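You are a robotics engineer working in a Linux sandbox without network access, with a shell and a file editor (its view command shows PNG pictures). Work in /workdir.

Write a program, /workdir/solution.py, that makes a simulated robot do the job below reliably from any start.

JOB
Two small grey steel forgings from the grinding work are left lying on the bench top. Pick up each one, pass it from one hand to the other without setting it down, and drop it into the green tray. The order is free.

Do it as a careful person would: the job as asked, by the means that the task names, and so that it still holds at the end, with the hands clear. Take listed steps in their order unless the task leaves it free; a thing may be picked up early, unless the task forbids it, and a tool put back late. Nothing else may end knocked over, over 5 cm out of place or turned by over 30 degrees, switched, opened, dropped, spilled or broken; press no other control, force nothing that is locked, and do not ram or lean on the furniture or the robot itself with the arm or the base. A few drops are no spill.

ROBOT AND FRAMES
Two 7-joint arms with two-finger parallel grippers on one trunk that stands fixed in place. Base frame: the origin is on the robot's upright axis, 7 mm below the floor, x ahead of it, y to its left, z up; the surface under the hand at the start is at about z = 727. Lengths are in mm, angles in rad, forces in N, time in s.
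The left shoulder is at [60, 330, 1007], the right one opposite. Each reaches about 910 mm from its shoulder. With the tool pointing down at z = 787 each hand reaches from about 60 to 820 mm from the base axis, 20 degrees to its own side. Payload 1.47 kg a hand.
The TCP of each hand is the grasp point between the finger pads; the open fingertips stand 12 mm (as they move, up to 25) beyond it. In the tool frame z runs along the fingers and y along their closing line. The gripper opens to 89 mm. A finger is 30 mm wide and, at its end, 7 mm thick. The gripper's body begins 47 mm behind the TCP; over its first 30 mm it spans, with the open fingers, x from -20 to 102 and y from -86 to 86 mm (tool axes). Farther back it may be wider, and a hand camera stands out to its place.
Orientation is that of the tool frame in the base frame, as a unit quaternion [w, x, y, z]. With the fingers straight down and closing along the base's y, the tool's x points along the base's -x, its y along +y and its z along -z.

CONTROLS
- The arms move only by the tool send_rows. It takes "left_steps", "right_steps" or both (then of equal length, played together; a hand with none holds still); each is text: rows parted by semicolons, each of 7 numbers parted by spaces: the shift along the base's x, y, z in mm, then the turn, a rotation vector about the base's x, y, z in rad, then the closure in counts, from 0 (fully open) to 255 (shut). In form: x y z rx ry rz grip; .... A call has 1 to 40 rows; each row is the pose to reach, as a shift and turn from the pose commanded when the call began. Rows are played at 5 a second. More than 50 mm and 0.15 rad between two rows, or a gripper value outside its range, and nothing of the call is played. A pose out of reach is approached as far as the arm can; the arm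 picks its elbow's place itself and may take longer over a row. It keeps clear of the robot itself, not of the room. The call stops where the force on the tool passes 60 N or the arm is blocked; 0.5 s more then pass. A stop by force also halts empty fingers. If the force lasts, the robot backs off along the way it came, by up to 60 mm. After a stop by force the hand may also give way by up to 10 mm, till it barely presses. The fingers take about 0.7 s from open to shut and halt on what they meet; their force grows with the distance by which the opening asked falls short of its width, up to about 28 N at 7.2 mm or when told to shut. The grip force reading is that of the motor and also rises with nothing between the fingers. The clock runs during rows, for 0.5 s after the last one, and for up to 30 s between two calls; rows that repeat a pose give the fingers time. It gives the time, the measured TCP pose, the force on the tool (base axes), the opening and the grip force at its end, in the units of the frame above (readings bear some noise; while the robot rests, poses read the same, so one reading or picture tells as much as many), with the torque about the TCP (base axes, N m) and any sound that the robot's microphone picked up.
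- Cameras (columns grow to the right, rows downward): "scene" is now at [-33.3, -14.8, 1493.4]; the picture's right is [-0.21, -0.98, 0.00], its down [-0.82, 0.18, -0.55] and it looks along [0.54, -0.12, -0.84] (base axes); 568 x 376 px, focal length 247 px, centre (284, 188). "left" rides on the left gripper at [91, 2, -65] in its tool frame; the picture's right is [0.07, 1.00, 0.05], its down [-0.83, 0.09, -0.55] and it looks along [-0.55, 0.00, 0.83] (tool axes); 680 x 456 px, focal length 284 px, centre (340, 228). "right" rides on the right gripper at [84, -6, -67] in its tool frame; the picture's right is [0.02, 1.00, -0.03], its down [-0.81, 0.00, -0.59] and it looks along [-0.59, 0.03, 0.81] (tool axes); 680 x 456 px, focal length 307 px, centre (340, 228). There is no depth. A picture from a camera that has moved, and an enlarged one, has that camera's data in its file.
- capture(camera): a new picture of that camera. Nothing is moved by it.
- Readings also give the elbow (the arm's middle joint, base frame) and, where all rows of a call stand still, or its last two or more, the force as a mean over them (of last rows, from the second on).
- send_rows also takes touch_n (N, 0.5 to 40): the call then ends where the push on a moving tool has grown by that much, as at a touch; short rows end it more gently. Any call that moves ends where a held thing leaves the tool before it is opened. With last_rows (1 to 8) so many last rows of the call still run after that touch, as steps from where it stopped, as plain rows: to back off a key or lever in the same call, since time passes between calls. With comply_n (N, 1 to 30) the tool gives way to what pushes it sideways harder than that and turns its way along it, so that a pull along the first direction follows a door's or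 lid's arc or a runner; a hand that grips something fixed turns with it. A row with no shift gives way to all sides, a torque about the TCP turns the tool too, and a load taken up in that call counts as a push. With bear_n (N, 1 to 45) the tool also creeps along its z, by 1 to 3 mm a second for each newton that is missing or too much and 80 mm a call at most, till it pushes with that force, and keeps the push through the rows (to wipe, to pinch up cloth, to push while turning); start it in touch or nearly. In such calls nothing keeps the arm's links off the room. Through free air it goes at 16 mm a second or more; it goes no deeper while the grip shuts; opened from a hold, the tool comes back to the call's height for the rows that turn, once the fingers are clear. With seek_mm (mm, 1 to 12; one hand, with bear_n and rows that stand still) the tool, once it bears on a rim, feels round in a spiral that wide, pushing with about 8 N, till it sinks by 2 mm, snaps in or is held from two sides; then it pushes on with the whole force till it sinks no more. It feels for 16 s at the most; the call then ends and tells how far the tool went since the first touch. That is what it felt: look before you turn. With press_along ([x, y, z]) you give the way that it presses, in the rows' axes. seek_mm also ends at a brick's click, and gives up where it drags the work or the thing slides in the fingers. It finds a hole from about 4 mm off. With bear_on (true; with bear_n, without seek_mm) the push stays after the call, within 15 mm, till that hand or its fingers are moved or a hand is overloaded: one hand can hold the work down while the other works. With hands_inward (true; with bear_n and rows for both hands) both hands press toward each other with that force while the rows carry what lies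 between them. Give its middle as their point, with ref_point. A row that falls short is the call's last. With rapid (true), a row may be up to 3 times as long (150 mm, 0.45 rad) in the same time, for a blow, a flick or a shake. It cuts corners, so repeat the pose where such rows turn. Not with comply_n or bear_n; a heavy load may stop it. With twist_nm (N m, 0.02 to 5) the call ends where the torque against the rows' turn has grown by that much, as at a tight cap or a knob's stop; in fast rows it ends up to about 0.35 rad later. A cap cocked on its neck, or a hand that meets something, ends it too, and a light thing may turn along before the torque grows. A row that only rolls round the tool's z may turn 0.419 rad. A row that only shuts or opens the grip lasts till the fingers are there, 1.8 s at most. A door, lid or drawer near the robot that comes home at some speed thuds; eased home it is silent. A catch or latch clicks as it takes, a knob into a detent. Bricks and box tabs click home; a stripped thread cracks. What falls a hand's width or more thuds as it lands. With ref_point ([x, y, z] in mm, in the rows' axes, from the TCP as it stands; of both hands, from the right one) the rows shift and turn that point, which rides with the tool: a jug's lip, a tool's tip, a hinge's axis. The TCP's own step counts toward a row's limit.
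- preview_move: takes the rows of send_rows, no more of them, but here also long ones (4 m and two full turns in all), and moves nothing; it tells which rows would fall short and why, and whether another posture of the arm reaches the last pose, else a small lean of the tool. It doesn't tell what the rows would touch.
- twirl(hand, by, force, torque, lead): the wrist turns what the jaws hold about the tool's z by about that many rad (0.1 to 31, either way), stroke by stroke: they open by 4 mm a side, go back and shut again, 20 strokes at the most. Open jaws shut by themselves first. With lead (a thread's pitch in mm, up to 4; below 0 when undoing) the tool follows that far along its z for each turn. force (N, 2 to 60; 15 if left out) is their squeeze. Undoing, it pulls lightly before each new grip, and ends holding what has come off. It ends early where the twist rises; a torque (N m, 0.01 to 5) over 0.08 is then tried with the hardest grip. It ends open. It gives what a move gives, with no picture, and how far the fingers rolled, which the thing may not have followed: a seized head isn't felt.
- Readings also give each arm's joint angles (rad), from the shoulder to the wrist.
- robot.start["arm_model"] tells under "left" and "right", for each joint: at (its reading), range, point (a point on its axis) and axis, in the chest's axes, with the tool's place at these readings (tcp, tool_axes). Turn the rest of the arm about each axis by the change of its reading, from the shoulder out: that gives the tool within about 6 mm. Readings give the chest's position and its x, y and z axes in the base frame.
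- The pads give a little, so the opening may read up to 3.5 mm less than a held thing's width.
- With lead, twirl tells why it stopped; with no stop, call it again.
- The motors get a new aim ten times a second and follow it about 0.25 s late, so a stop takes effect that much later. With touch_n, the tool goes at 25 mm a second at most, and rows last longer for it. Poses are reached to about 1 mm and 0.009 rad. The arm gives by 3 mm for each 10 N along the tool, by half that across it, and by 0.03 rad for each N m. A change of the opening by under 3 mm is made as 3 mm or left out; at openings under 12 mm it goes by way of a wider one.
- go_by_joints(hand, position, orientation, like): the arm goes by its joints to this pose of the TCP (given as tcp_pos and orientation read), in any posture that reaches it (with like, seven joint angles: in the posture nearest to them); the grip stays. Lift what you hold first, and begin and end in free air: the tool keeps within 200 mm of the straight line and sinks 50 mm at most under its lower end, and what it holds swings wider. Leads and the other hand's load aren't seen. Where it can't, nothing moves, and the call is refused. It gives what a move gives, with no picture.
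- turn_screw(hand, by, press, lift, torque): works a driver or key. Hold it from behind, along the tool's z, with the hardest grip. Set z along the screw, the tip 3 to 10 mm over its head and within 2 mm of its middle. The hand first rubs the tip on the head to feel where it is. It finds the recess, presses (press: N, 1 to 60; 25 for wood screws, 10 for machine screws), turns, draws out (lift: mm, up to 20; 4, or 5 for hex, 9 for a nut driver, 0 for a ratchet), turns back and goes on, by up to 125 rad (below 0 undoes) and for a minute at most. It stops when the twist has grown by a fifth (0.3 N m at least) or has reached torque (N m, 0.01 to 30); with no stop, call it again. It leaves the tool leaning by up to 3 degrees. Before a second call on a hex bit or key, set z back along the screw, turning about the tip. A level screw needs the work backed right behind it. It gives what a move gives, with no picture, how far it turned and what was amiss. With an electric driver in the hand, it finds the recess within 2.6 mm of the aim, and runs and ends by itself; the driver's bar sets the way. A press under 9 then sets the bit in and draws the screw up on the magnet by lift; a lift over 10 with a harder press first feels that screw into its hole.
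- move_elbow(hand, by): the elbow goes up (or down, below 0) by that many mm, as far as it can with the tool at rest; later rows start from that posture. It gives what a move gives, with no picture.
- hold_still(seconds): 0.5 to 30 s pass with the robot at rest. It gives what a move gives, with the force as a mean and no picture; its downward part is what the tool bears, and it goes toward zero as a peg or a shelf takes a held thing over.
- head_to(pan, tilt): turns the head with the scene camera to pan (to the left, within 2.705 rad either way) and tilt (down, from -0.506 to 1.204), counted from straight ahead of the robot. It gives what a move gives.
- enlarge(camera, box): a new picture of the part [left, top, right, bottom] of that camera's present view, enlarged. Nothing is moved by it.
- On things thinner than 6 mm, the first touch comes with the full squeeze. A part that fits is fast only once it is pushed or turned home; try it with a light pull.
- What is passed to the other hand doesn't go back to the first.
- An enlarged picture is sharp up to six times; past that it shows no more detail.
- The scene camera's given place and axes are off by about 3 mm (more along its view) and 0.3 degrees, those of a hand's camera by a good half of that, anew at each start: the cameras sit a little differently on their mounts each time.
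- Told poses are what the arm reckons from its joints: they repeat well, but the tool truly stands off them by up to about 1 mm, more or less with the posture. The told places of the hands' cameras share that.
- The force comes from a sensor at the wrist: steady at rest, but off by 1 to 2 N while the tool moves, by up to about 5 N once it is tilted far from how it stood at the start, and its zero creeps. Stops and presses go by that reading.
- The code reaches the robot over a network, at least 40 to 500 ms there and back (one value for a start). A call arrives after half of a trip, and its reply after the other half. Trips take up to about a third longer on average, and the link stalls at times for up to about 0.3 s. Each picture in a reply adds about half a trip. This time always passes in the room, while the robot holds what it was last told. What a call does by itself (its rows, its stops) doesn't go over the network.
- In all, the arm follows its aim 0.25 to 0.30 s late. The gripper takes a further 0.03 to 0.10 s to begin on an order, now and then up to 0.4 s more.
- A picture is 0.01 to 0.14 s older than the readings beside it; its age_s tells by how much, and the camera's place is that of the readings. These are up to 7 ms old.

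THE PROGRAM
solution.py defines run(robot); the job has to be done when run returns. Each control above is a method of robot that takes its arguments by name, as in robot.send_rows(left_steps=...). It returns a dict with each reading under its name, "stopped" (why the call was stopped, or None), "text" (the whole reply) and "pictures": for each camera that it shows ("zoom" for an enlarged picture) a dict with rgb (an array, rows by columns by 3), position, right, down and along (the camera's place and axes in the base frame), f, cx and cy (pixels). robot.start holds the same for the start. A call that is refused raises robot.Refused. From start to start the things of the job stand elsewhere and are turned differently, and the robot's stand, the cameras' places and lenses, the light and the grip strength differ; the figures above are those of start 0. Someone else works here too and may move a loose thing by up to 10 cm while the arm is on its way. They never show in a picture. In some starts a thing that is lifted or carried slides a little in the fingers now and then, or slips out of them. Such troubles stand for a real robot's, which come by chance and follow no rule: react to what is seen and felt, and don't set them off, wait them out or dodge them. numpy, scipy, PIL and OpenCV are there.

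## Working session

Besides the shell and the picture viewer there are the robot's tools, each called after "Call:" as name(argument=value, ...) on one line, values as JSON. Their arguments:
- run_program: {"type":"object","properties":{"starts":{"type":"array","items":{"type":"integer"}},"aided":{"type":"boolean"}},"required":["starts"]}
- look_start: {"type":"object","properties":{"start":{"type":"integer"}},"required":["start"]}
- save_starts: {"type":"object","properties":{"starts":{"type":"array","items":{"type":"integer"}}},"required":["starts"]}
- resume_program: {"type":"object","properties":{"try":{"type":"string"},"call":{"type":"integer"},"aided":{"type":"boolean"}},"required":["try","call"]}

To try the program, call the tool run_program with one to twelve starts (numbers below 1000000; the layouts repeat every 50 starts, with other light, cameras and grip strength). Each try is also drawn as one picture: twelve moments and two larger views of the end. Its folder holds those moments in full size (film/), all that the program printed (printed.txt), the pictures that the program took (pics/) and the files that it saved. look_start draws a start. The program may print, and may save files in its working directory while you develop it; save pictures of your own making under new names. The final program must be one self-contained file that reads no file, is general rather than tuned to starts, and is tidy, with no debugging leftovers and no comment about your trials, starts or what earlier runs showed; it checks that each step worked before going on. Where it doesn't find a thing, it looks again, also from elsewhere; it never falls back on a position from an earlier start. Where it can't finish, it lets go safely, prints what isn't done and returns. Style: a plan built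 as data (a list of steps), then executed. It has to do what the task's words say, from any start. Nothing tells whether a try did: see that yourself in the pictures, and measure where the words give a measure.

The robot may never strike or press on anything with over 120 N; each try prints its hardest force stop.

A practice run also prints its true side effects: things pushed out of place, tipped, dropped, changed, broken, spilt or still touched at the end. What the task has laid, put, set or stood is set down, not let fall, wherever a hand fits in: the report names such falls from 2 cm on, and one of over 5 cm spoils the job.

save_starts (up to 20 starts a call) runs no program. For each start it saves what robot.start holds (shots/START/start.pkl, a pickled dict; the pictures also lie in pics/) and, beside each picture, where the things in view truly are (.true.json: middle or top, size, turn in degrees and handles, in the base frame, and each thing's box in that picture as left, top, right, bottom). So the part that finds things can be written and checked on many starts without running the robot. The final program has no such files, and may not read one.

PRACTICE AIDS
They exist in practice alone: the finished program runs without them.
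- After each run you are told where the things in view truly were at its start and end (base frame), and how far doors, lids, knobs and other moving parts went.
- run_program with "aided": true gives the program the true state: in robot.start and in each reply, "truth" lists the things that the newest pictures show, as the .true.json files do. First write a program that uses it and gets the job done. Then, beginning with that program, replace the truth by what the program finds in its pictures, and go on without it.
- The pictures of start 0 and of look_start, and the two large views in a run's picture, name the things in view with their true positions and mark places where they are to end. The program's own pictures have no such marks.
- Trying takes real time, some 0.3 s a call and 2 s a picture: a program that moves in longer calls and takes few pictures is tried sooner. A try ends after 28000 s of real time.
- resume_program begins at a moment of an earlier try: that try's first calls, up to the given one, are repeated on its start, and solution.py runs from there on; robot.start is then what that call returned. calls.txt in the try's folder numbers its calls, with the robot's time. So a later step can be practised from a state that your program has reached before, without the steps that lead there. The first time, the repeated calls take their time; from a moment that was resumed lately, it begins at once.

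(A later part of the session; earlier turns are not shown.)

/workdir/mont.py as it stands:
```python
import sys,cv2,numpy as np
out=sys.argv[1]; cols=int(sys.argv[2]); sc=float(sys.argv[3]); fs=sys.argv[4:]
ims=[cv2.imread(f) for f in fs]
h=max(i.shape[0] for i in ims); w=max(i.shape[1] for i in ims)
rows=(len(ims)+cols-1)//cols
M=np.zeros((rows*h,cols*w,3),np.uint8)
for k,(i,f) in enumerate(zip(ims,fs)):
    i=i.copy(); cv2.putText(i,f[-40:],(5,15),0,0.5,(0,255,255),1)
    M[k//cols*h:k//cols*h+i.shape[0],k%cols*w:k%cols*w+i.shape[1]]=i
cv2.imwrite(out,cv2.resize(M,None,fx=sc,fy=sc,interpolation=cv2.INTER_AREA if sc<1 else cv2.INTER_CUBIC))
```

View /tmp/m.png

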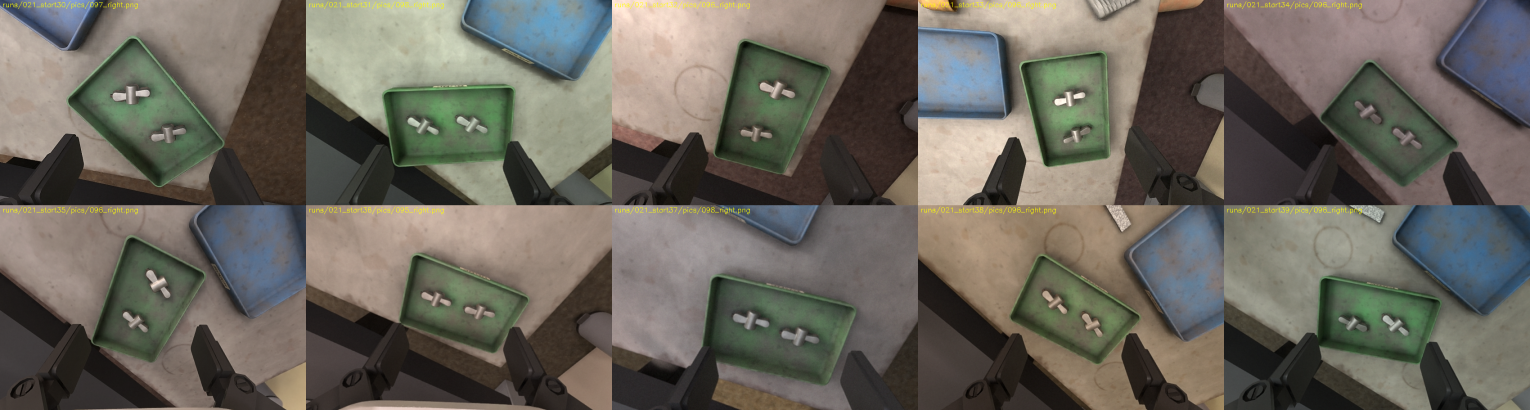

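View /tmp/p.png

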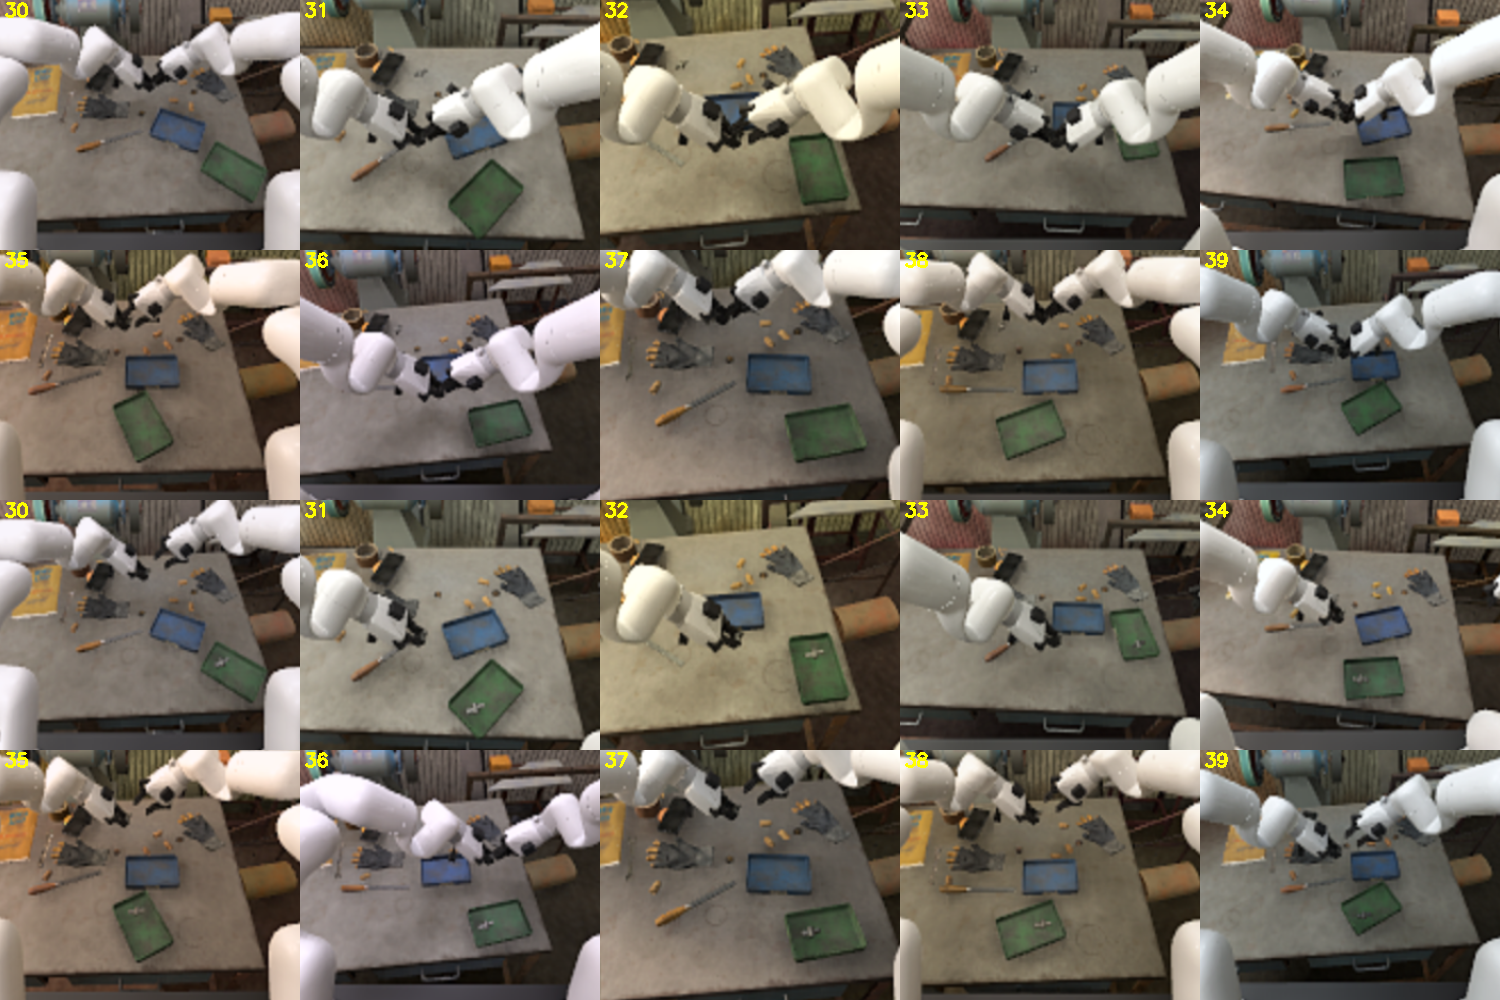

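Call:
run_program(starts=[40,41,42,43,44,45,46,47,48,49])

```text
start 40: the program ran to its end; ended at 213 s after 78 calls; force stops 0; side effects: none; picture: runs/022_start40/film.png
truly, at the start (base frame, mm): rocker forging middle [780.0, 133.0, 720.0], turned -30.0 degrees; green tray for ground parts middle [386.0, -97.0, 726.0], turned -52.0 degrees; rocker forging middle [765.0, 37.0, 720.0], turned 14.0 degrees; flat file middle [449.0, 166.0, 720.0], turned -52.0 degrees; blue tray for rough parts middle [574.0, -66.0, 726.0], turned -85.0 degrees; taped finger guard middle [542.0, 292.0, 721.0], turned -26.0 degrees; left work glove middle [629.0, 210.0, 719.0]; taped finger guard middle [691.0, -116.0, 721.0], turned 44.0 degrees; blackened wad of tape middle [669.0, 65.0, 720.0], turned -86.0 degrees; blackened wad of tape middle [736.0, -166.0, 721.0], turned -85.0 degrees; taped finger guard middle [710.0, -41.0, 721.0], turned 47.0 degrees; spanner middle [638.0, 359.0, 716.0], turned 2.0 degrees; right bench drawer middle [398.0, -38.0, 603.0], slid to 0.0 (shut 0.0, open 280.0)
truly, at the end (base frame, mm): rocker forging middle [414.0, -127.0, 724.0], turned 81.0 degrees; green tray for ground parts middle [386.0, -98.0, 726.0], turned -52.0 degrees; rocker forging middle [363.0, -63.0, 724.0], turned 86.0 degrees; taped finger guard middle [542.0, 292.0, 721.0], turned -26.0 degrees; flat file middle [449.0, 166.0, 720.0], turned -52.0 degrees; spanner middle [638.0, 359.0, 716.0], turned 2.0 degrees; left bench drawer middle [348.0, 490.0, 603.0], slid to 0.0 (shut 0.0, open 280.0); folded lime sack middle [712.0, 506.0, 716.0], its own corners [[564.0, 564.0, 713.0], [563.0, 563.0, 715.0], [565.0, 563.0, 717.0],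 [567.0, 565.0, 720.0]], 26% lying open; left work glove middle [629.0, 210.0, 719.0]; red stop button on the bench box middle [499.0, 813.0, 773.0], slid to -0.0 (shut 0.0, open 4.0); green start button on the bench box middle [552.0, 818.0, 773.0], slid to -0.0 (shut 0.0, open 4.0)
truly, parts that move: right bench drawer slides from 0 (shut) to 280 (open) mm: 0 at the start, 0 to 0 on the way, 0 at the end; left bench drawer slides from 0 (shut) to 280 (open) mm: 0 at the start, 0 to 0 on the way, 0 at the end; red stop button on the bench box slides from 0 (shut) to 4 (open) mm: -0 at the start, -0 to -0 on the way, -0 at the end; green start button on the bench box slides from 0 (shut) to 4 (open) mm: -0 at the start, -0 to -0 on the way, -0 at the end; phone side key slides from 0 (shut) to 1 (open) mm: -0 at the start, -0 to -0 on the way, -0 at the end
Done: pass one forging and drop it into the green tray
Done: pass the other and drop it into the green tray
Done: take the hands clear

start 41: the program ran to its end; ended at 215 s after 78 calls; force stops 0; side effects: none; picture: runs/022_start41/film.png
truly, at the start (base frame, mm): rocker forging middle [786.0, 250.0, 728.0], turned -39.0 degrees; green tray for ground parts middle [382.0, -55.0, 734.0], turned 110.0 degrees; rocker forging middle [760.0, 145.0, 728.0], turned 14.0 degrees; flat file middle [451.0, 243.0, 728.0], turned -36.0 degrees; blue tray for rough parts middle [564.0, 20.0, 734.0], turned -107.0 degrees; taped finger guard middle [511.0, 423.0, 728.0], turned -29.0 degrees; left work glove middle [624.0, 319.0, 727.0]; taped finger guard middle [667.0, 25.0, 728.0], turned 51.0 degrees; taped finger guard middle [701.0, -20.0, 728.0], turned 25.0 degrees; spanner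 middle [620.0, 475.0, 724.0], turned 11.0 degrees; blackened wad of tape middle [730.0, -58.0, 729.0], turned -85.0 degrees; blackened wad of tape middle [681.0, 170.0, 728.0], turned -77.0 degrees; right bench drawer middle [393.0, 72.0, 611.0], slid to 0.0 (shut 0.0, open 280.0); taped finger guard middle [776.0, -25.0, 728.0], turned -96.0 degrees; right work glove middle [780.0, -142.0, 727.0]; mobile phone middle [778.0, 354.0, 749.0], turned -102.0 degrees
truly, at the end (base frame, mm): rocker forging middle [397.0, -73.0, 732.0], turned 100.0 degrees; green tray for ground parts middle [382.0, -55.0, 734.0], turned 110.0 degrees; rocker forging middle [372.0, 2.0, 732.0], turned 95.0 degrees; taped finger guard middle [511.0, 423.0, 728.0], turned -29.0 degrees; flat file middle [451.0, 243.0, 728.0], turned -36.0 degrees; spanner middle [620.0, 475.0, 724.0], turned 11.0 degrees; left work glove middle [624.0, 319.0, 727.0]; left bench drawer middle [343.0, 599.0, 611.0], slid to 0.0 (shut 0.0, open 280.0); folded lime sack middle [708.0, 615.0, 724.0], its own corners [[559.0, 673.0, 721.0], [559.0, 672.0, 723.0], [561.0, 672.0, 725.0], [562.0, 674.0, 728.0]], 26% lying open; mobile phone middle [778.0, 354.0, 749.0], turned -102.0 degrees; orange tape roll middle [781.0, 378.0, 732.0], turned -85.0 degrees; phone side key middle [781.0, 314.0, 749.0], slid to -0.0 (shut 0.0, open 1.0); blackened wad of tape middle [681.0, 170.0, 728.0], turned -77.0 degrees
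truly, parts that move: right bench drawer slides from 0 (shut) to 280 (open) mm: 0 at the start, 0 to 0 on the way, 0 at the end; left bench drawer slides from 0 (shut) to 280 (open) mm: 0 at the start, 0 to 0 on the way, 0 at the end; phone side key slides from 0 (shut) to 1 (open) mm: -0 at the start, -0 to -0 on the way, -0 at the end
Done: pass one forging and drop it into the green tray
Done: pass the other and drop it into the green tray
Done: take the hands clear

start 42: the program ran to its end; ended at 213 s after 80 calls; force stops 0; side effects: none; picture: runs/022_start42/film.png
truly, at the start (base frame, mm): rocker forging middle [786.0, -16.0, 733.0], turned -29.0 degrees; green tray for ground parts middle [305.0, -216.0, 740.0], turned 36.0 degrees; rocker forging middle [745.0, -99.0, 733.0], turned 4.0 degrees; flat file middle [477.0, 69.0, 733.0], turned -123.0 degrees; taped finger guard middle [598.0, -273.0, 734.0], turned 37.0 degrees; taped finger guard middle [554.0, 215.0, 734.0], turned -30.0 degrees; blackened wad of tape middle [678.0, -293.0, 735.0], turned -95.0 degrees; left work glove middle [643.0, 97.0, 732.0]; taped finger guard middle [642.0, -191.0, 734.0], turned 51.0 degrees; right work glove middle [711.0, -384.0, 732.0]; blue tray for rough parts middle [522.0, -116.0, 740.0], turned -42.0 degrees; blackened wad of tape middle [635.0, -60.0, 734.0], turned -81.0 degrees; taped finger guard middle [741.0, -240.0, 734.0], turned -76.0 degrees; spanner middle [668.0, 251.0, 729.0], turned 0.0 degrees; phone side key middle [796.0, 64.0, 754.0], slid to -0.0 (shut 0.0, open 1.0); mobile phone middle [801.0, 104.0, 754.0], turned -113.0 degrees
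truly, at the end (base frame, mm): rocker forging middle [348.0, -204.0, 737.0], turned 103.0 degrees; green tray for ground parts middle [305.0, -216.0, 740.0], turned 36.0 degrees; rocker forging middle [272.0, -238.0, 737.0], turned -113.0 degrees; taped finger guard middle [598.0, -273.0, 734.0], turned 37.0 degrees; taped finger guard middle [554.0, 215.0, 734.0], turned -30.0 degrees; left bench drawer middle [419.0, 424.0, 616.0], slid to 0.0 (shut 0.0, open 280.0); blackened wad of tape middle [678.0, -293.0, 735.0], turned -95.0 degrees; right work glove middle [711.0, -384.0, 732.0]; spanner middle [668.0, 251.0, 729.0], turned 0.0 degrees; taped finger guard middle [642.0, -191.0, 734.0], turned 51.0 degrees; flat file middle [477.0, 69.0, 733.0], turned -123.0 degrees; blue tray for rough parts middle [522.0, -116.0, 740.0], turned -42.0 degrees; folded lime sack middle [780.0, 373.0, 730.0], its own corners [[644.0, 457.0, 726.0], [644.0, 456.0, 728.0], [646.0, 456.0, 731.0], [647.0, 457.0, 733.0]], 26% lying open; taped finger guard middle [741.0, -240.0, 734.0], turned -76.0 degrees
truly, parts that move: phone side key slides from 0 (shut) to 1 (open) mm: -0 at the start, -0 to -0 on the way, -0 at the end; left bench drawer slides from 0 (shut) to 280 (open) mm: 0 at the start, 0 to 0 on the way, 0 at the end; red stop button on the bench box slides from 0 (shut) to 4 (open) mm: -0 at the start, -0 to -0 on the way, -0 at the end; green start button on the bench box slides from 0 (shut) to 4 (open) mm: -0 at the start, -0 to -0 on the way, -0 at the end; right bench drawer slides from 0 (shut) to 280 (open) mm: 0 at the start, 0 to 0 on the way, 0 at the end
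Done: pass one forging and drop it into the green tray
Done: pass the other and drop it into the green tray
Done: take the hands clear

start 43: the program ran to its end; ended at 233 s after 80 calls; force stops 0; side effects: none; picture: runs/022_start43/film.png
truly, at the start (base frame, mm): rocker forging middle [803.0, 102.0, 735.0], turned -26.0 degrees; green tray for ground parts middle [358.0, -234.0, 741.0], turned 15.0 degrees; rocker forging middle [758.0, 3.0, 735.0], turned 8.0 degrees; flat file middle [483.0, 170.0, 735.0], turned -102.0 degrees; blue tray for rough parts middle [546.0, -82.0, 741.0], turned -100.0 degrees; taped finger guard middle [525.0, 343.0, 736.0], turned 26.0 degrees; left work glove middle [644.0, 192.0, 734.0]; taped finger guard middle [657.0, -107.0, 736.0], turned 34.0 degrees; taped finger guard middle [671.0, -165.0, 736.0], turned 38.0 degrees; spanner middle [659.0, 347.0, 731.0], turned 4.0 degrees; blackened wad of tape middle [704.0, -195.0, 736.0], turned -92.0 degrees; blackened wad of tape middle [683.0, 14.0, 735.0], turned -83.0 degrees; right bench drawer middle [385.0, -26.0, 618.0], slid to 0.0 (shut 0.0, open 280.0); right work glove middle [744.0, -284.0, 734.0]; taped finger guard middle [747.0, -75.0, 736.0], turned -20.0 degrees; mobile phone middle [801.0, 208.0, 756.0], turned -109.0 degrees
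truly, at the end (base frame, mm): rocker forging middle [326.0, -242.0, 739.0], turned 118.0 degrees; green tray for ground parts middle [358.0, -234.0, 741.0], turned 15.0 degrees; rocker forging middle [392.0, -233.0, 739.0], turned -107.0 degrees; taped finger guard middle [525.0, 343.0, 736.0], turned 26.0 degrees; flat file middle [483.0, 170.0, 735.0], turned -102.0 degrees; spanner middle [659.0, 347.0, 731.0], turned 4.0 degrees; left bench drawer middle [399.0, 504.0, 618.0], slid to 0.0 (shut 0.0, open 280.0); left work glove middle [644.0, 192.0, 734.0]; folded lime sack middle [763.0, 476.0, 731.0], its own corners [[622.0, 551.0, 728.0], [622.0, 550.0, 730.0], [624.0, 550.0, 732.0], [625.0, 551.0, 735.0]], 26% lying open; right work glove middle [744.0, -284.0, 734.0]; taped finger guard middle [671.0, -165.0, 736.0], turned 38.0 degrees; blackened wad of tape middle [704.0, -195.0, 736.0], turned -92.0 degrees; blue tray for rough parts middle [546.0, -82.0, 741.0], turned -100.0 degrees
truly, parts that move: right bench drawer slides from 0 (shut) to 280 (open) mm: 0 at the start, 0 to 0 on the way, 0 at the end; left bench drawer slides from 0 (shut) to 280 (open) mm: 0 at the start, 0 to 0 on the way, 0 at the end; phone side key slides from 0 (shut) to 1 (open) mm: -0 at the start, -0 to -0 on the way, -0 at the end
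Done: pass one forging and drop it into the green tray
Done: pass the other and drop it into the green tray
Done: take the hands clear

start 44: the program ran to its end; ended at 236 s after 78 calls; force stops 0; side effects: none; picture: runs/022_start44/film.png
truly, at the start (base frame, mm): rocker forging middle [763.0, 193.0, 728.0], turned -42.0 degrees; green tray for ground parts middle [292.0, -236.0, 735.0], turned -85.0 degrees; rocker forging middle [747.0, 97.0, 728.0], turned 12.0 degrees; flat file middle [487.0, 307.0, 729.0], turned -64.0 degrees; taped finger guard middle [524.0, 372.0, 729.0], turned -28.0 degrees; left work glove middle [618.0, 276.0, 727.0]; blackened wad of tape middle [649.0, 125.0, 729.0], turned -96.0 degrees; blue tray for rough parts middle [501.0, -12.0, 735.0], turned -39.0 degrees; spanner middle [620.0, 431.0, 725.0], turned 8.0 degrees; taped finger guard middle [646.0, -33.0, 729.0], turned 73.0 degrees; mobile phone middle [773.0, 305.0, 749.0], turned -104.0 degrees; taped finger guard middle [672.0, -76.0, 729.0], turned 47.0 degrees; orange tape roll middle [777.0, 329.0, 733.0], turned -87.0 degrees; right bench drawer middle [378.0, 37.0, 611.0], slid to 0.0 (shut 0.0, open 280.0); blackened wad of tape middle [710.0, -105.0, 730.0], turned -87.0 degrees
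truly, at the end (base frame, mm): rocker forging middle [293.0, -271.0, 732.0], turned 122.0 degrees; green tray for ground parts middle [292.0, -236.0, 735.0], turned -85.0 degrees; rocker forging middle [292.0, -192.0, 732.0], turned 116.0 degrees; flat file middle [487.0, 307.0, 729.0], turned -64.0 degrees; taped finger guard middle [524.0, 372.0, 729.0], turned -28.0 degrees; spanner middle [620.0, 431.0, 725.0], turned 8.0 degrees; left work glove middle [618.0, 276.0, 727.0]; left bench drawer middle [348.0, 566.0, 611.0], slid to 0.0 (shut 0.0, open 280.0); folded lime sack middle [713.0, 568.0, 725.0], its own corners [[566.0, 632.0, 722.0], [566.0, 631.0, 723.0], [568.0, 631.0, 726.0], [569.0, 632.0, 728.0]], 26% lying open; mobile phone middle [773.0, 305.0, 749.0], turned -104.0 degrees; orange tape roll middle [777.0, 329.0, 733.0], turned -87.0 degrees; phone side key middle [775.0, 265.0, 749.0], slid to -0.0 (shut 0.0, open 1.0); blackened wad of tape middle [649.0, 125.0, 729.0], turned -96.0 degrees
truly, parts that move: right bench drawer slides from 0 (shut) to 280 (open) mm: 0 at the start, 0 to 0 on the way, 0 at the end; left bench drawer slides from 0 (shut) to 280 (open) mm: 0 at the start, 0 to 0 on the way, 0 at the end; phone side key slides from 0 (shut) to 1 (open) mm: -0 at the start, -0 to -0 on the way, -0 at the end
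Done: pass one forging and drop it into the green tray
Done: pass the other and drop it into the green tray
Done: take the hands clear

start 45: the program ran to its end; ended at 226 s after 78 calls; force stops 0; side effects: none; picture: runs/022_start45/film.png
truly, at the start (base frame, mm): rocker forging middle [814.0, 48.0, 736.0], turned -28.0 degrees; green tray for ground parts middle [317.0, -253.0, 743.0], turned -51.0 degrees; rocker forging middle [769.0, -38.0, 736.0], turned 8.0 degrees; blue tray for rough parts middle [545.0, -129.0, 743.0], turned -96.0 degrees; taped finger guard middle [678.0, -200.0, 737.0], turned 39.0 degrees; blackened wad of tape middle [717.0, -236.0, 738.0], turned -91.0 degrees; right work glove middle [757.0, -325.0, 735.0]; red stop button on the bench box middle [593.0, 764.0, 790.0], slid to -0.0 (shut 0.0, open 4.0); taped finger guard middle [684.0, -103.0, 737.0], turned 122.0 degrees; green start button on the bench box middle [646.0, 763.0, 790.0], slid to -0.0 (shut 0.0, open 4.0); taped finger guard middle [762.0, -131.0, 737.0], turned -31.0 degrees; blackened wad of tape middle [682.0, -44.0, 737.0], turned -66.0 degrees; left bench drawer middle [406.0, 460.0, 619.0], slid to 0.0 (shut 0.0, open 280.0); taped finger guard middle [529.0, 281.0, 737.0], turned -2.0 degrees
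truly, at the end (base frame, mm): rocker forging middle [344.0, -281.0, 740.0], turned 110.0 degrees; green tray for ground parts middle [317.0, -253.0, 743.0], turned -51.0 degrees; rocker forging middle [291.0, -229.0, 740.0], turned -94.0 degrees; taped finger guard middle [529.0, 281.0, 737.0], turned -2.0 degrees; left bench drawer middle [406.0, 460.0, 619.0], slid to 0.0 (shut 0.0, open 280.0); flat file middle [484.0, 119.0, 737.0], turned -47.0 degrees; spanner middle [699.0, 300.0, 733.0], turned -6.0 degrees; blue tray for rough parts middle [545.0, -129.0, 743.0], turned -96.0 degrees; folded lime sack middle [770.0, 435.0, 733.0], its own corners [[629.0, 509.0, 730.0], [628.0, 508.0, 731.0], [630.0, 508.0, 734.0], [632.0, 510.0, 736.0]], 26% lying open; taped finger guard middle [678.0, -200.0, 737.0], turned 39.0 degrees; right work glove middle [757.0, -325.0, 735.0]; blackened wad of tape middle [717.0, -236.0, 738.0], turned -91.0 degrees; left work glove middle [654.0, 151.0, 735.0]
truly, parts that move: red stop button on the bench box slides from 0 (shut) to 4 (open) mm: -0 at the start, -0 to -0 on the way, -0 at the end; green start button on the bench box slides from 0 (shut) to 4 (open) mm: -0 at the start, -0 to -0 on the way, -0 at the end; left bench drawer slides from 0 (shut) to 280 (open) mm: 0 at the start, 0 to 0 on the way, 0 at the end; phone side key slides from 0 (shut) to 1 (open) mm: -0 at the start, -0 to -0 on the way, -0 at the end; right bench drawer slides from 0 (shut) to 280 (open) mm: 0 at the start, 0 to 0 on the way, 0 at the end
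Done: pass one forging and drop it into the green tray
Done: pass the other and drop it into the green tray
Done: take the hands clear

start 46: the program ran to its end; ended at 211 s after 78 calls; force stops 0; side effects: none; picture: runs/022_start46/film.png
truly, at the start (base frame, mm): rocker forging middle [786.0, 53.0, 733.0], turned -28.0 degrees; green tray for ground parts middle [498.0, -336.0, 739.0], turned -162.0 degrees; rocker forging middle [750.0, -30.0, 733.0], turned 6.0 degrees; blue tray for rough parts middle [524.0, -114.0, 739.0], turned -121.0 degrees; taped finger guard middle [618.0, -175.0, 734.0], turned 89.0 degrees; blackened wad of tape middle [693.0, -227.0, 734.0], turned -93.0 degrees; taped finger guard middle [659.0, -130.0, 734.0], turned 7.0 degrees; right work glove middle [731.0, -317.0, 732.0]; taped finger guard middle [760.0, -184.0, 734.0], turned -30.0 degrees; red stop button on the bench box middle [594.0, 775.0, 786.0], slid to -0.0 (shut 0.0, open 4.0); right bench drawer middle [376.0, -53.0, 616.0], slid to 0.0 (shut 0.0, open 280.0); blackened wad of tape middle [694.0, 30.0, 733.0], turned -58.0 degrees
truly, at the end (base frame, mm): rocker forging middle [545.0, -323.0, 737.0], turned 87.0 degrees; green tray for ground parts middle [498.0, -336.0, 739.0], turned -162.0 degrees; rocker forging middle [458.0, -354.0, 737.0], turned -72.0 degrees; taped finger guard middle [517.0, 266.0, 734.0], turned 18.0 degrees; flat file middle [480.0, 135.0, 733.0], turned -122.0 degrees; left bench drawer middle [400.0, 477.0, 616.0], slid to 0.0 (shut 0.0, open 280.0); spanner middle [658.0, 304.0, 729.0], turned -14.0 degrees; taped finger guard middle [618.0, -175.0, 734.0], turned 89.0 degrees; right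 work glove middle [731.0, -317.0, 732.0]; blue tray for rough parts middle [524.0, -114.0, 739.0], turned -121.0 degrees; blackened wad of tape middle [693.0, -227.0, 734.0], turned -93.0 degrees; folded lime sack middle [763.0, 442.0, 729.0], its own corners [[623.0, 520.0, 726.0], [623.0, 519.0, 728.0], [625.0, 519.0, 730.0], [627.0, 520.0, 733.0]], 26% lying open; left work glove middle [640.0, 161.0, 732.0]; taped finger guard middle [659.0, -130.0, 734.0], turned 7.0 degrees
truly, parts that move: red stop button on the bench box slides from 0 (shut) to 4 (open) mm: -0 at the start, -0 to -0 on the way, -0 at the end; right bench drawer slides from 0 (shut) to 280 (open) mm: 0 at the start, 0 to 0 on the way, 0 at the end; left bench drawer slides from 0 (shut) to 280 (open) mm: 0 at the start, 0 to 0 on the way, 0 at the end; phone side key slides from 0 (shut) to 1 (open) mm: -0 at the start, -0 to -0 on the way, -0 at the end
Done: pass one forging and drop it into the green tray
Done: pass the other and drop it into the green tray
Done: take the hands clear

start 47: the program ran to its end; ended at 203 s after 78 calls; force stops 0; side effects: none; picture: runs/022_start47/film.png
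truly, at the start (base frame, mm): rocker forging middle [809.0, 78.0, 729.0], turned -45.0 degrees; green tray for ground parts middle [318.0, -261.0, 735.0], turned -10.0 degrees; rocker forging middle [760.0, -12.0, 729.0], turned 8.0 degrees; taped finger guard middle [622.0, -181.0, 730.0], turned 86.0 degrees; blackened wad of tape middle [710.0, -211.0, 730.0], turned -90.0 degrees; right work glove middle [751.0, -299.0, 728.0]; flat file middle [484.0, 194.0, 729.0], turned -112.0 degrees; blue tray for rough parts middle [527.0, -108.0, 735.0], turned -97.0 degrees; taped finger guard middle [697.0, -120.0, 730.0], turned -3.0 degrees; taped finger guard middle [567.0, 258.0, 730.0], turned -31.0 degrees; left work glove middle [642.0, 175.0, 728.0]; blackened wad of tape middle [633.0, 6.0, 729.0], turned -48.0 degrees; taped finger guard middle [764.0, -103.0, 730.0], turned -82.0 degrees; spanner middle [670.0, 311.0, 725.0], turned 2.0 degrees
truly, at the end (base frame, mm): rocker forging middle [283.0, -247.0, 733.0], turned 122.0 degrees; green tray for ground parts middle [318.0, -261.0, 735.0], turned -10.0 degrees; rocker forging middle [350.0, -268.0, 733.0], turned -84.0 degrees; flat file middle [484.0, 194.0, 729.0], turned -112.0 degrees; taped finger guard middle [567.0, 258.0, 730.0], turned -31.0 degrees; left bench drawer middle [391.0, 482.0, 612.0], slid to 0.0 (shut 0.0, open 280.0); spanner middle [670.0, 311.0, 725.0], turned 2.0 degrees; taped finger guard middle [622.0, -181.0, 730.0], turned 86.0 degrees; folded lime sack middle [755.0, 461.0, 725.0], its own corners [[613.0, 533.0, 722.0], [612.0, 532.0, 724.0], [614.0, 532.0, 726.0], [616.0, 534.0, 729.0]], 26% lying open; left work glove middle [642.0, 175.0, 728.0]; blue tray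 for rough parts middle [527.0, -108.0, 735.0], turned -97.0 degrees; right work glove middle [751.0, -299.0, 728.0]; blackened wad of tape middle [710.0, -211.0, 730.0], turned -90.0 degrees
truly, parts that move: left bench drawer slides from 0 (shut) to 280 (open) mm: 0 at the start, 0 to 0 on the way, 0 at the end; green start button on the bench box slides from 0 (shut) to 4 (open) mm: -0 at the start, -0 to -0 on the way, -0 at the end; phone side key slides from 0 (shut) to 1 (open) mm: -0 at the start, -0 to -0 on the way, -0 at the end; right bench drawer slides from 0 (shut) to 280 (open) mm: 0 at the start, 0 to 0 on the way, 0 at the end
Done: pass one forging and drop it into the green tray
Done: pass the other and drop it into the green tray
Done: take the hands clear

start 48: the program ran to its end; ended at 213 s after 78 calls; force stops 0; side effects: none; picture: runs/022_start48/film.png
truly, at the start (base frame, mm): rocker forging middle [806.0, 250.0, 720.0], turned -14.0 degrees; green tray for ground parts middle [522.0, -197.0, 727.0], turned -155.0 degrees; rocker forging middle [777.0, 140.0, 720.0], turned 15.0 degrees; flat file middle [526.0, 292.0, 720.0], turned -69.0 degrees; blue tray for rough parts middle [587.0, 34.0, 727.0], turned -84.0 degrees; left work glove middle [637.0, 312.0, 719.0]; taped finger guard middle [509.0, 450.0, 721.0], turned -24.0 degrees; taped finger guard middle [722.0, -26.0, 721.0], turned 26.0 degrees; taped finger guard middle [701.0, 26.0, 721.0], turned 103.0 degrees; blackened wad of tape middle [699.0, 185.0, 721.0], turned -107.0 degrees; blackened wad of tape middle [751.0, -63.0, 722.0], turned -84.0 degrees; right bench drawer middle [411.0, 59.0, 603.0], slid to 0.0 (shut 0.0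, open 280.0)
truly, at the end (base frame, mm): rocker forging middle [489.0, -222.0, 724.0], turned 89.0 degrees; green tray for ground parts middle [522.0, -197.0, 727.0], turned -155.0 degrees; rocker forging middle [564.0, -195.0, 724.0], turned 83.0 degrees; taped finger guard middle [509.0, 450.0, 721.0], turned -24.0 degrees; flat file middle [526.0, 292.0, 720.0], turned -69.0 degrees; left work glove middle [637.0, 312.0, 719.0]; spanner middle [666.0, 457.0, 716.0], turned 14.0 degrees; left bench drawer middle [351.0, 586.0, 603.0], slid to 0.0 (shut 0.0, open 280.0); folded lime sack middle [715.0, 609.0, 717.0], its own corners [[565.0, 664.0, 713.0], [565.0, 663.0, 715.0], [567.0, 663.0, 717.0], [568.0, 665.0, 720.0]], 26% lying open; mobile phone middle [791.0, 350.0, 741.0], turned -101.0 degrees; orange tape roll middle [793.0, 374.0, 725.0], turned -84.0 degrees; blackened wad of tape middle [699.0, 185.0, 721.0], turned -107.0 degrees; phone side key middle [794.0, 310.0, 741.0], slid to -0.0 (shut 0.0, open 1.0)
truly, parts that move: right bench drawer slides from 0 (shut) to 280 (open) mm: 0 at the start, 0 to 0 on the way, 0 at the end; left bench drawer slides from 0 (shut) to 280 (open) mm: 0 at the start, 0 to 0 on the way, 0 at the end; phone side key slides from 0 (shut) to 1 (open) mm: -0 at the start, -0 to -0 on the way, -0 at the end
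Done: pass one forging and drop it into the green tray
Done: pass the other and drop it into the green tray
Done: take the hands clear

start 49: the program ran to its end; ended at 231 s after 78 calls; force stops 0; side effects: none; picture: runs/022_start49/film.png
truly, at the start (base frame, mm): rocker forging middle [833.0, 64.0, 724.0], turned -37.0 degrees; green tray for ground parts middle [306.0, -109.0, 731.0], turned -86.0 degrees; rocker forging middle [783.0, -23.0, 724.0], turned 2.0 degrees; flat file middle [561.0, 194.0, 724.0], turned -66.0 degrees; blue tray for rough parts middle [535.0, -98.0, 731.0], turned -105.0 degrees; taped finger guard middle [578.0, 288.0, 725.0], turned -77.0 degrees; left work glove middle [687.0, 176.0, 723.0]; blackened wad of tape middle [699.0, 39.0, 725.0], turned -115.0 degrees; taped finger guard middle [665.0, -123.0, 725.0], turned 88.0 degrees; taped finger guard middle [691.0, -172.0, 725.0], turned 13.0 degrees; right bench drawer middle [409.0, -18.0, 607.0], slid to 0.0 (shut 0.0, open 280.0); blackened wad of tape middle [711.0, -215.0, 726.0], turned -97.0 degrees; spanner middle [728.0, 304.0, 721.0], turned -12.0 degrees; taped finger guard middle [733.0, -92.0, 725.0], turned -60.0 degrees; right work glove middle [742.0, -308.0, 723.0]
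truly, at the end (base frame, mm): rocker forging middle [306.0, -140.0, 728.0], turned 110.0 degrees; green tray for ground parts middle [306.0, -109.0, 731.0], turned -86.0 degrees; rocker forging middle [295.0, -76.0, 728.0], turned -90.0 degrees; taped finger guard middle [578.0, 288.0, 725.0], turned -77.0 degrees; flat file middle [561.0, 194.0, 724.0], turned -66.0 degrees; left bench drawer middle [472.0, 508.0, 607.0], slid to 0.0 (shut 0.0, open 280.0); spanner middle [728.0, 304.0, 721.0], turned -12.0 degrees; right work glove middle [742.0, -308.0, 723.0]; blue tray for rough parts middle [535.0, -98.0, 731.0], turned -105.0 degrees; left work glove middle [687.0, 176.0, 723.0]; taped finger guard middle [691.0, -172.0, 725.0], turned 13.0 degrees
truly, parts that move: right bench drawer slides from 0 (shut) to 280 (open) mm: 0 at the start, 0 to 0 on the way, 0 at the end; left bench drawer slides from 0 (shut) to 280 (open) mm: 0 at the start, 0 to 0 on the way, 0 at the end; phone side key slides from 0 (shut) to 1 (open) mm: -0 at the start, -0 to -0 on the way, -0 at the end
Done: pass one forging and drop it into the green tray
Done: pass the other and drop it into the green tray
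Done: take the hands clear
```

```bash
cd /workdir && cmp solution.py dev/main.py && cat runs/02[12]_*/printed.txt | sort | uniq -c | sort -rn | head -5 | cut -c1-120; python mont.py /tmp/m.png 5 0.45 $(for s in 40 41 42 43 44 45 46 47 48 49; do ls runs/022_start$s/pics/*.png | tail -1; done)
```

```text
     20 Done: take the hands clear
     20 Done: pass the other and drop it into the green tray
     20 Done: pass one forging and drop it into the green tray
```

View /tmp/m.png

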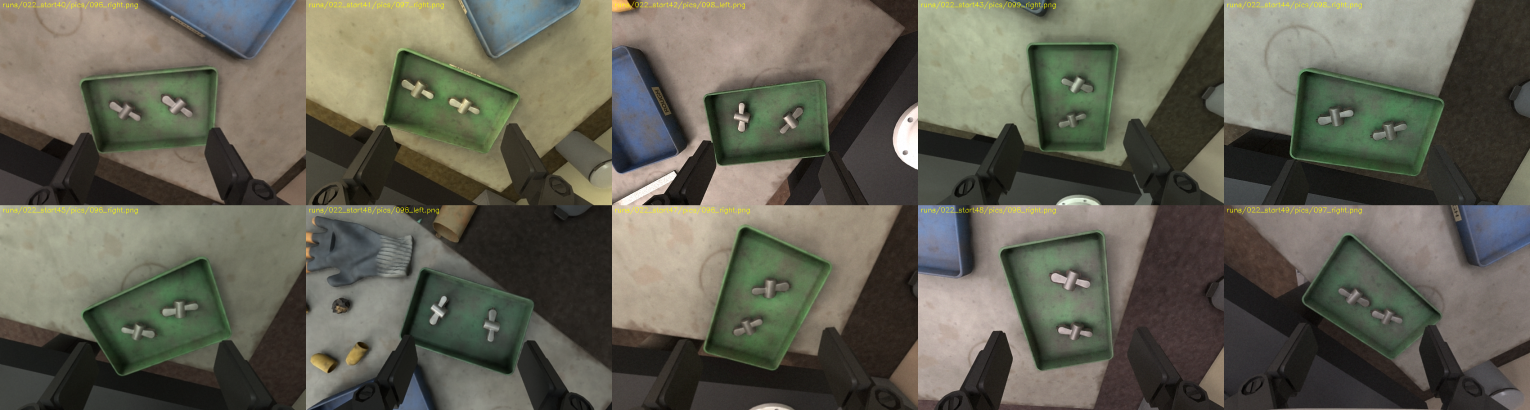

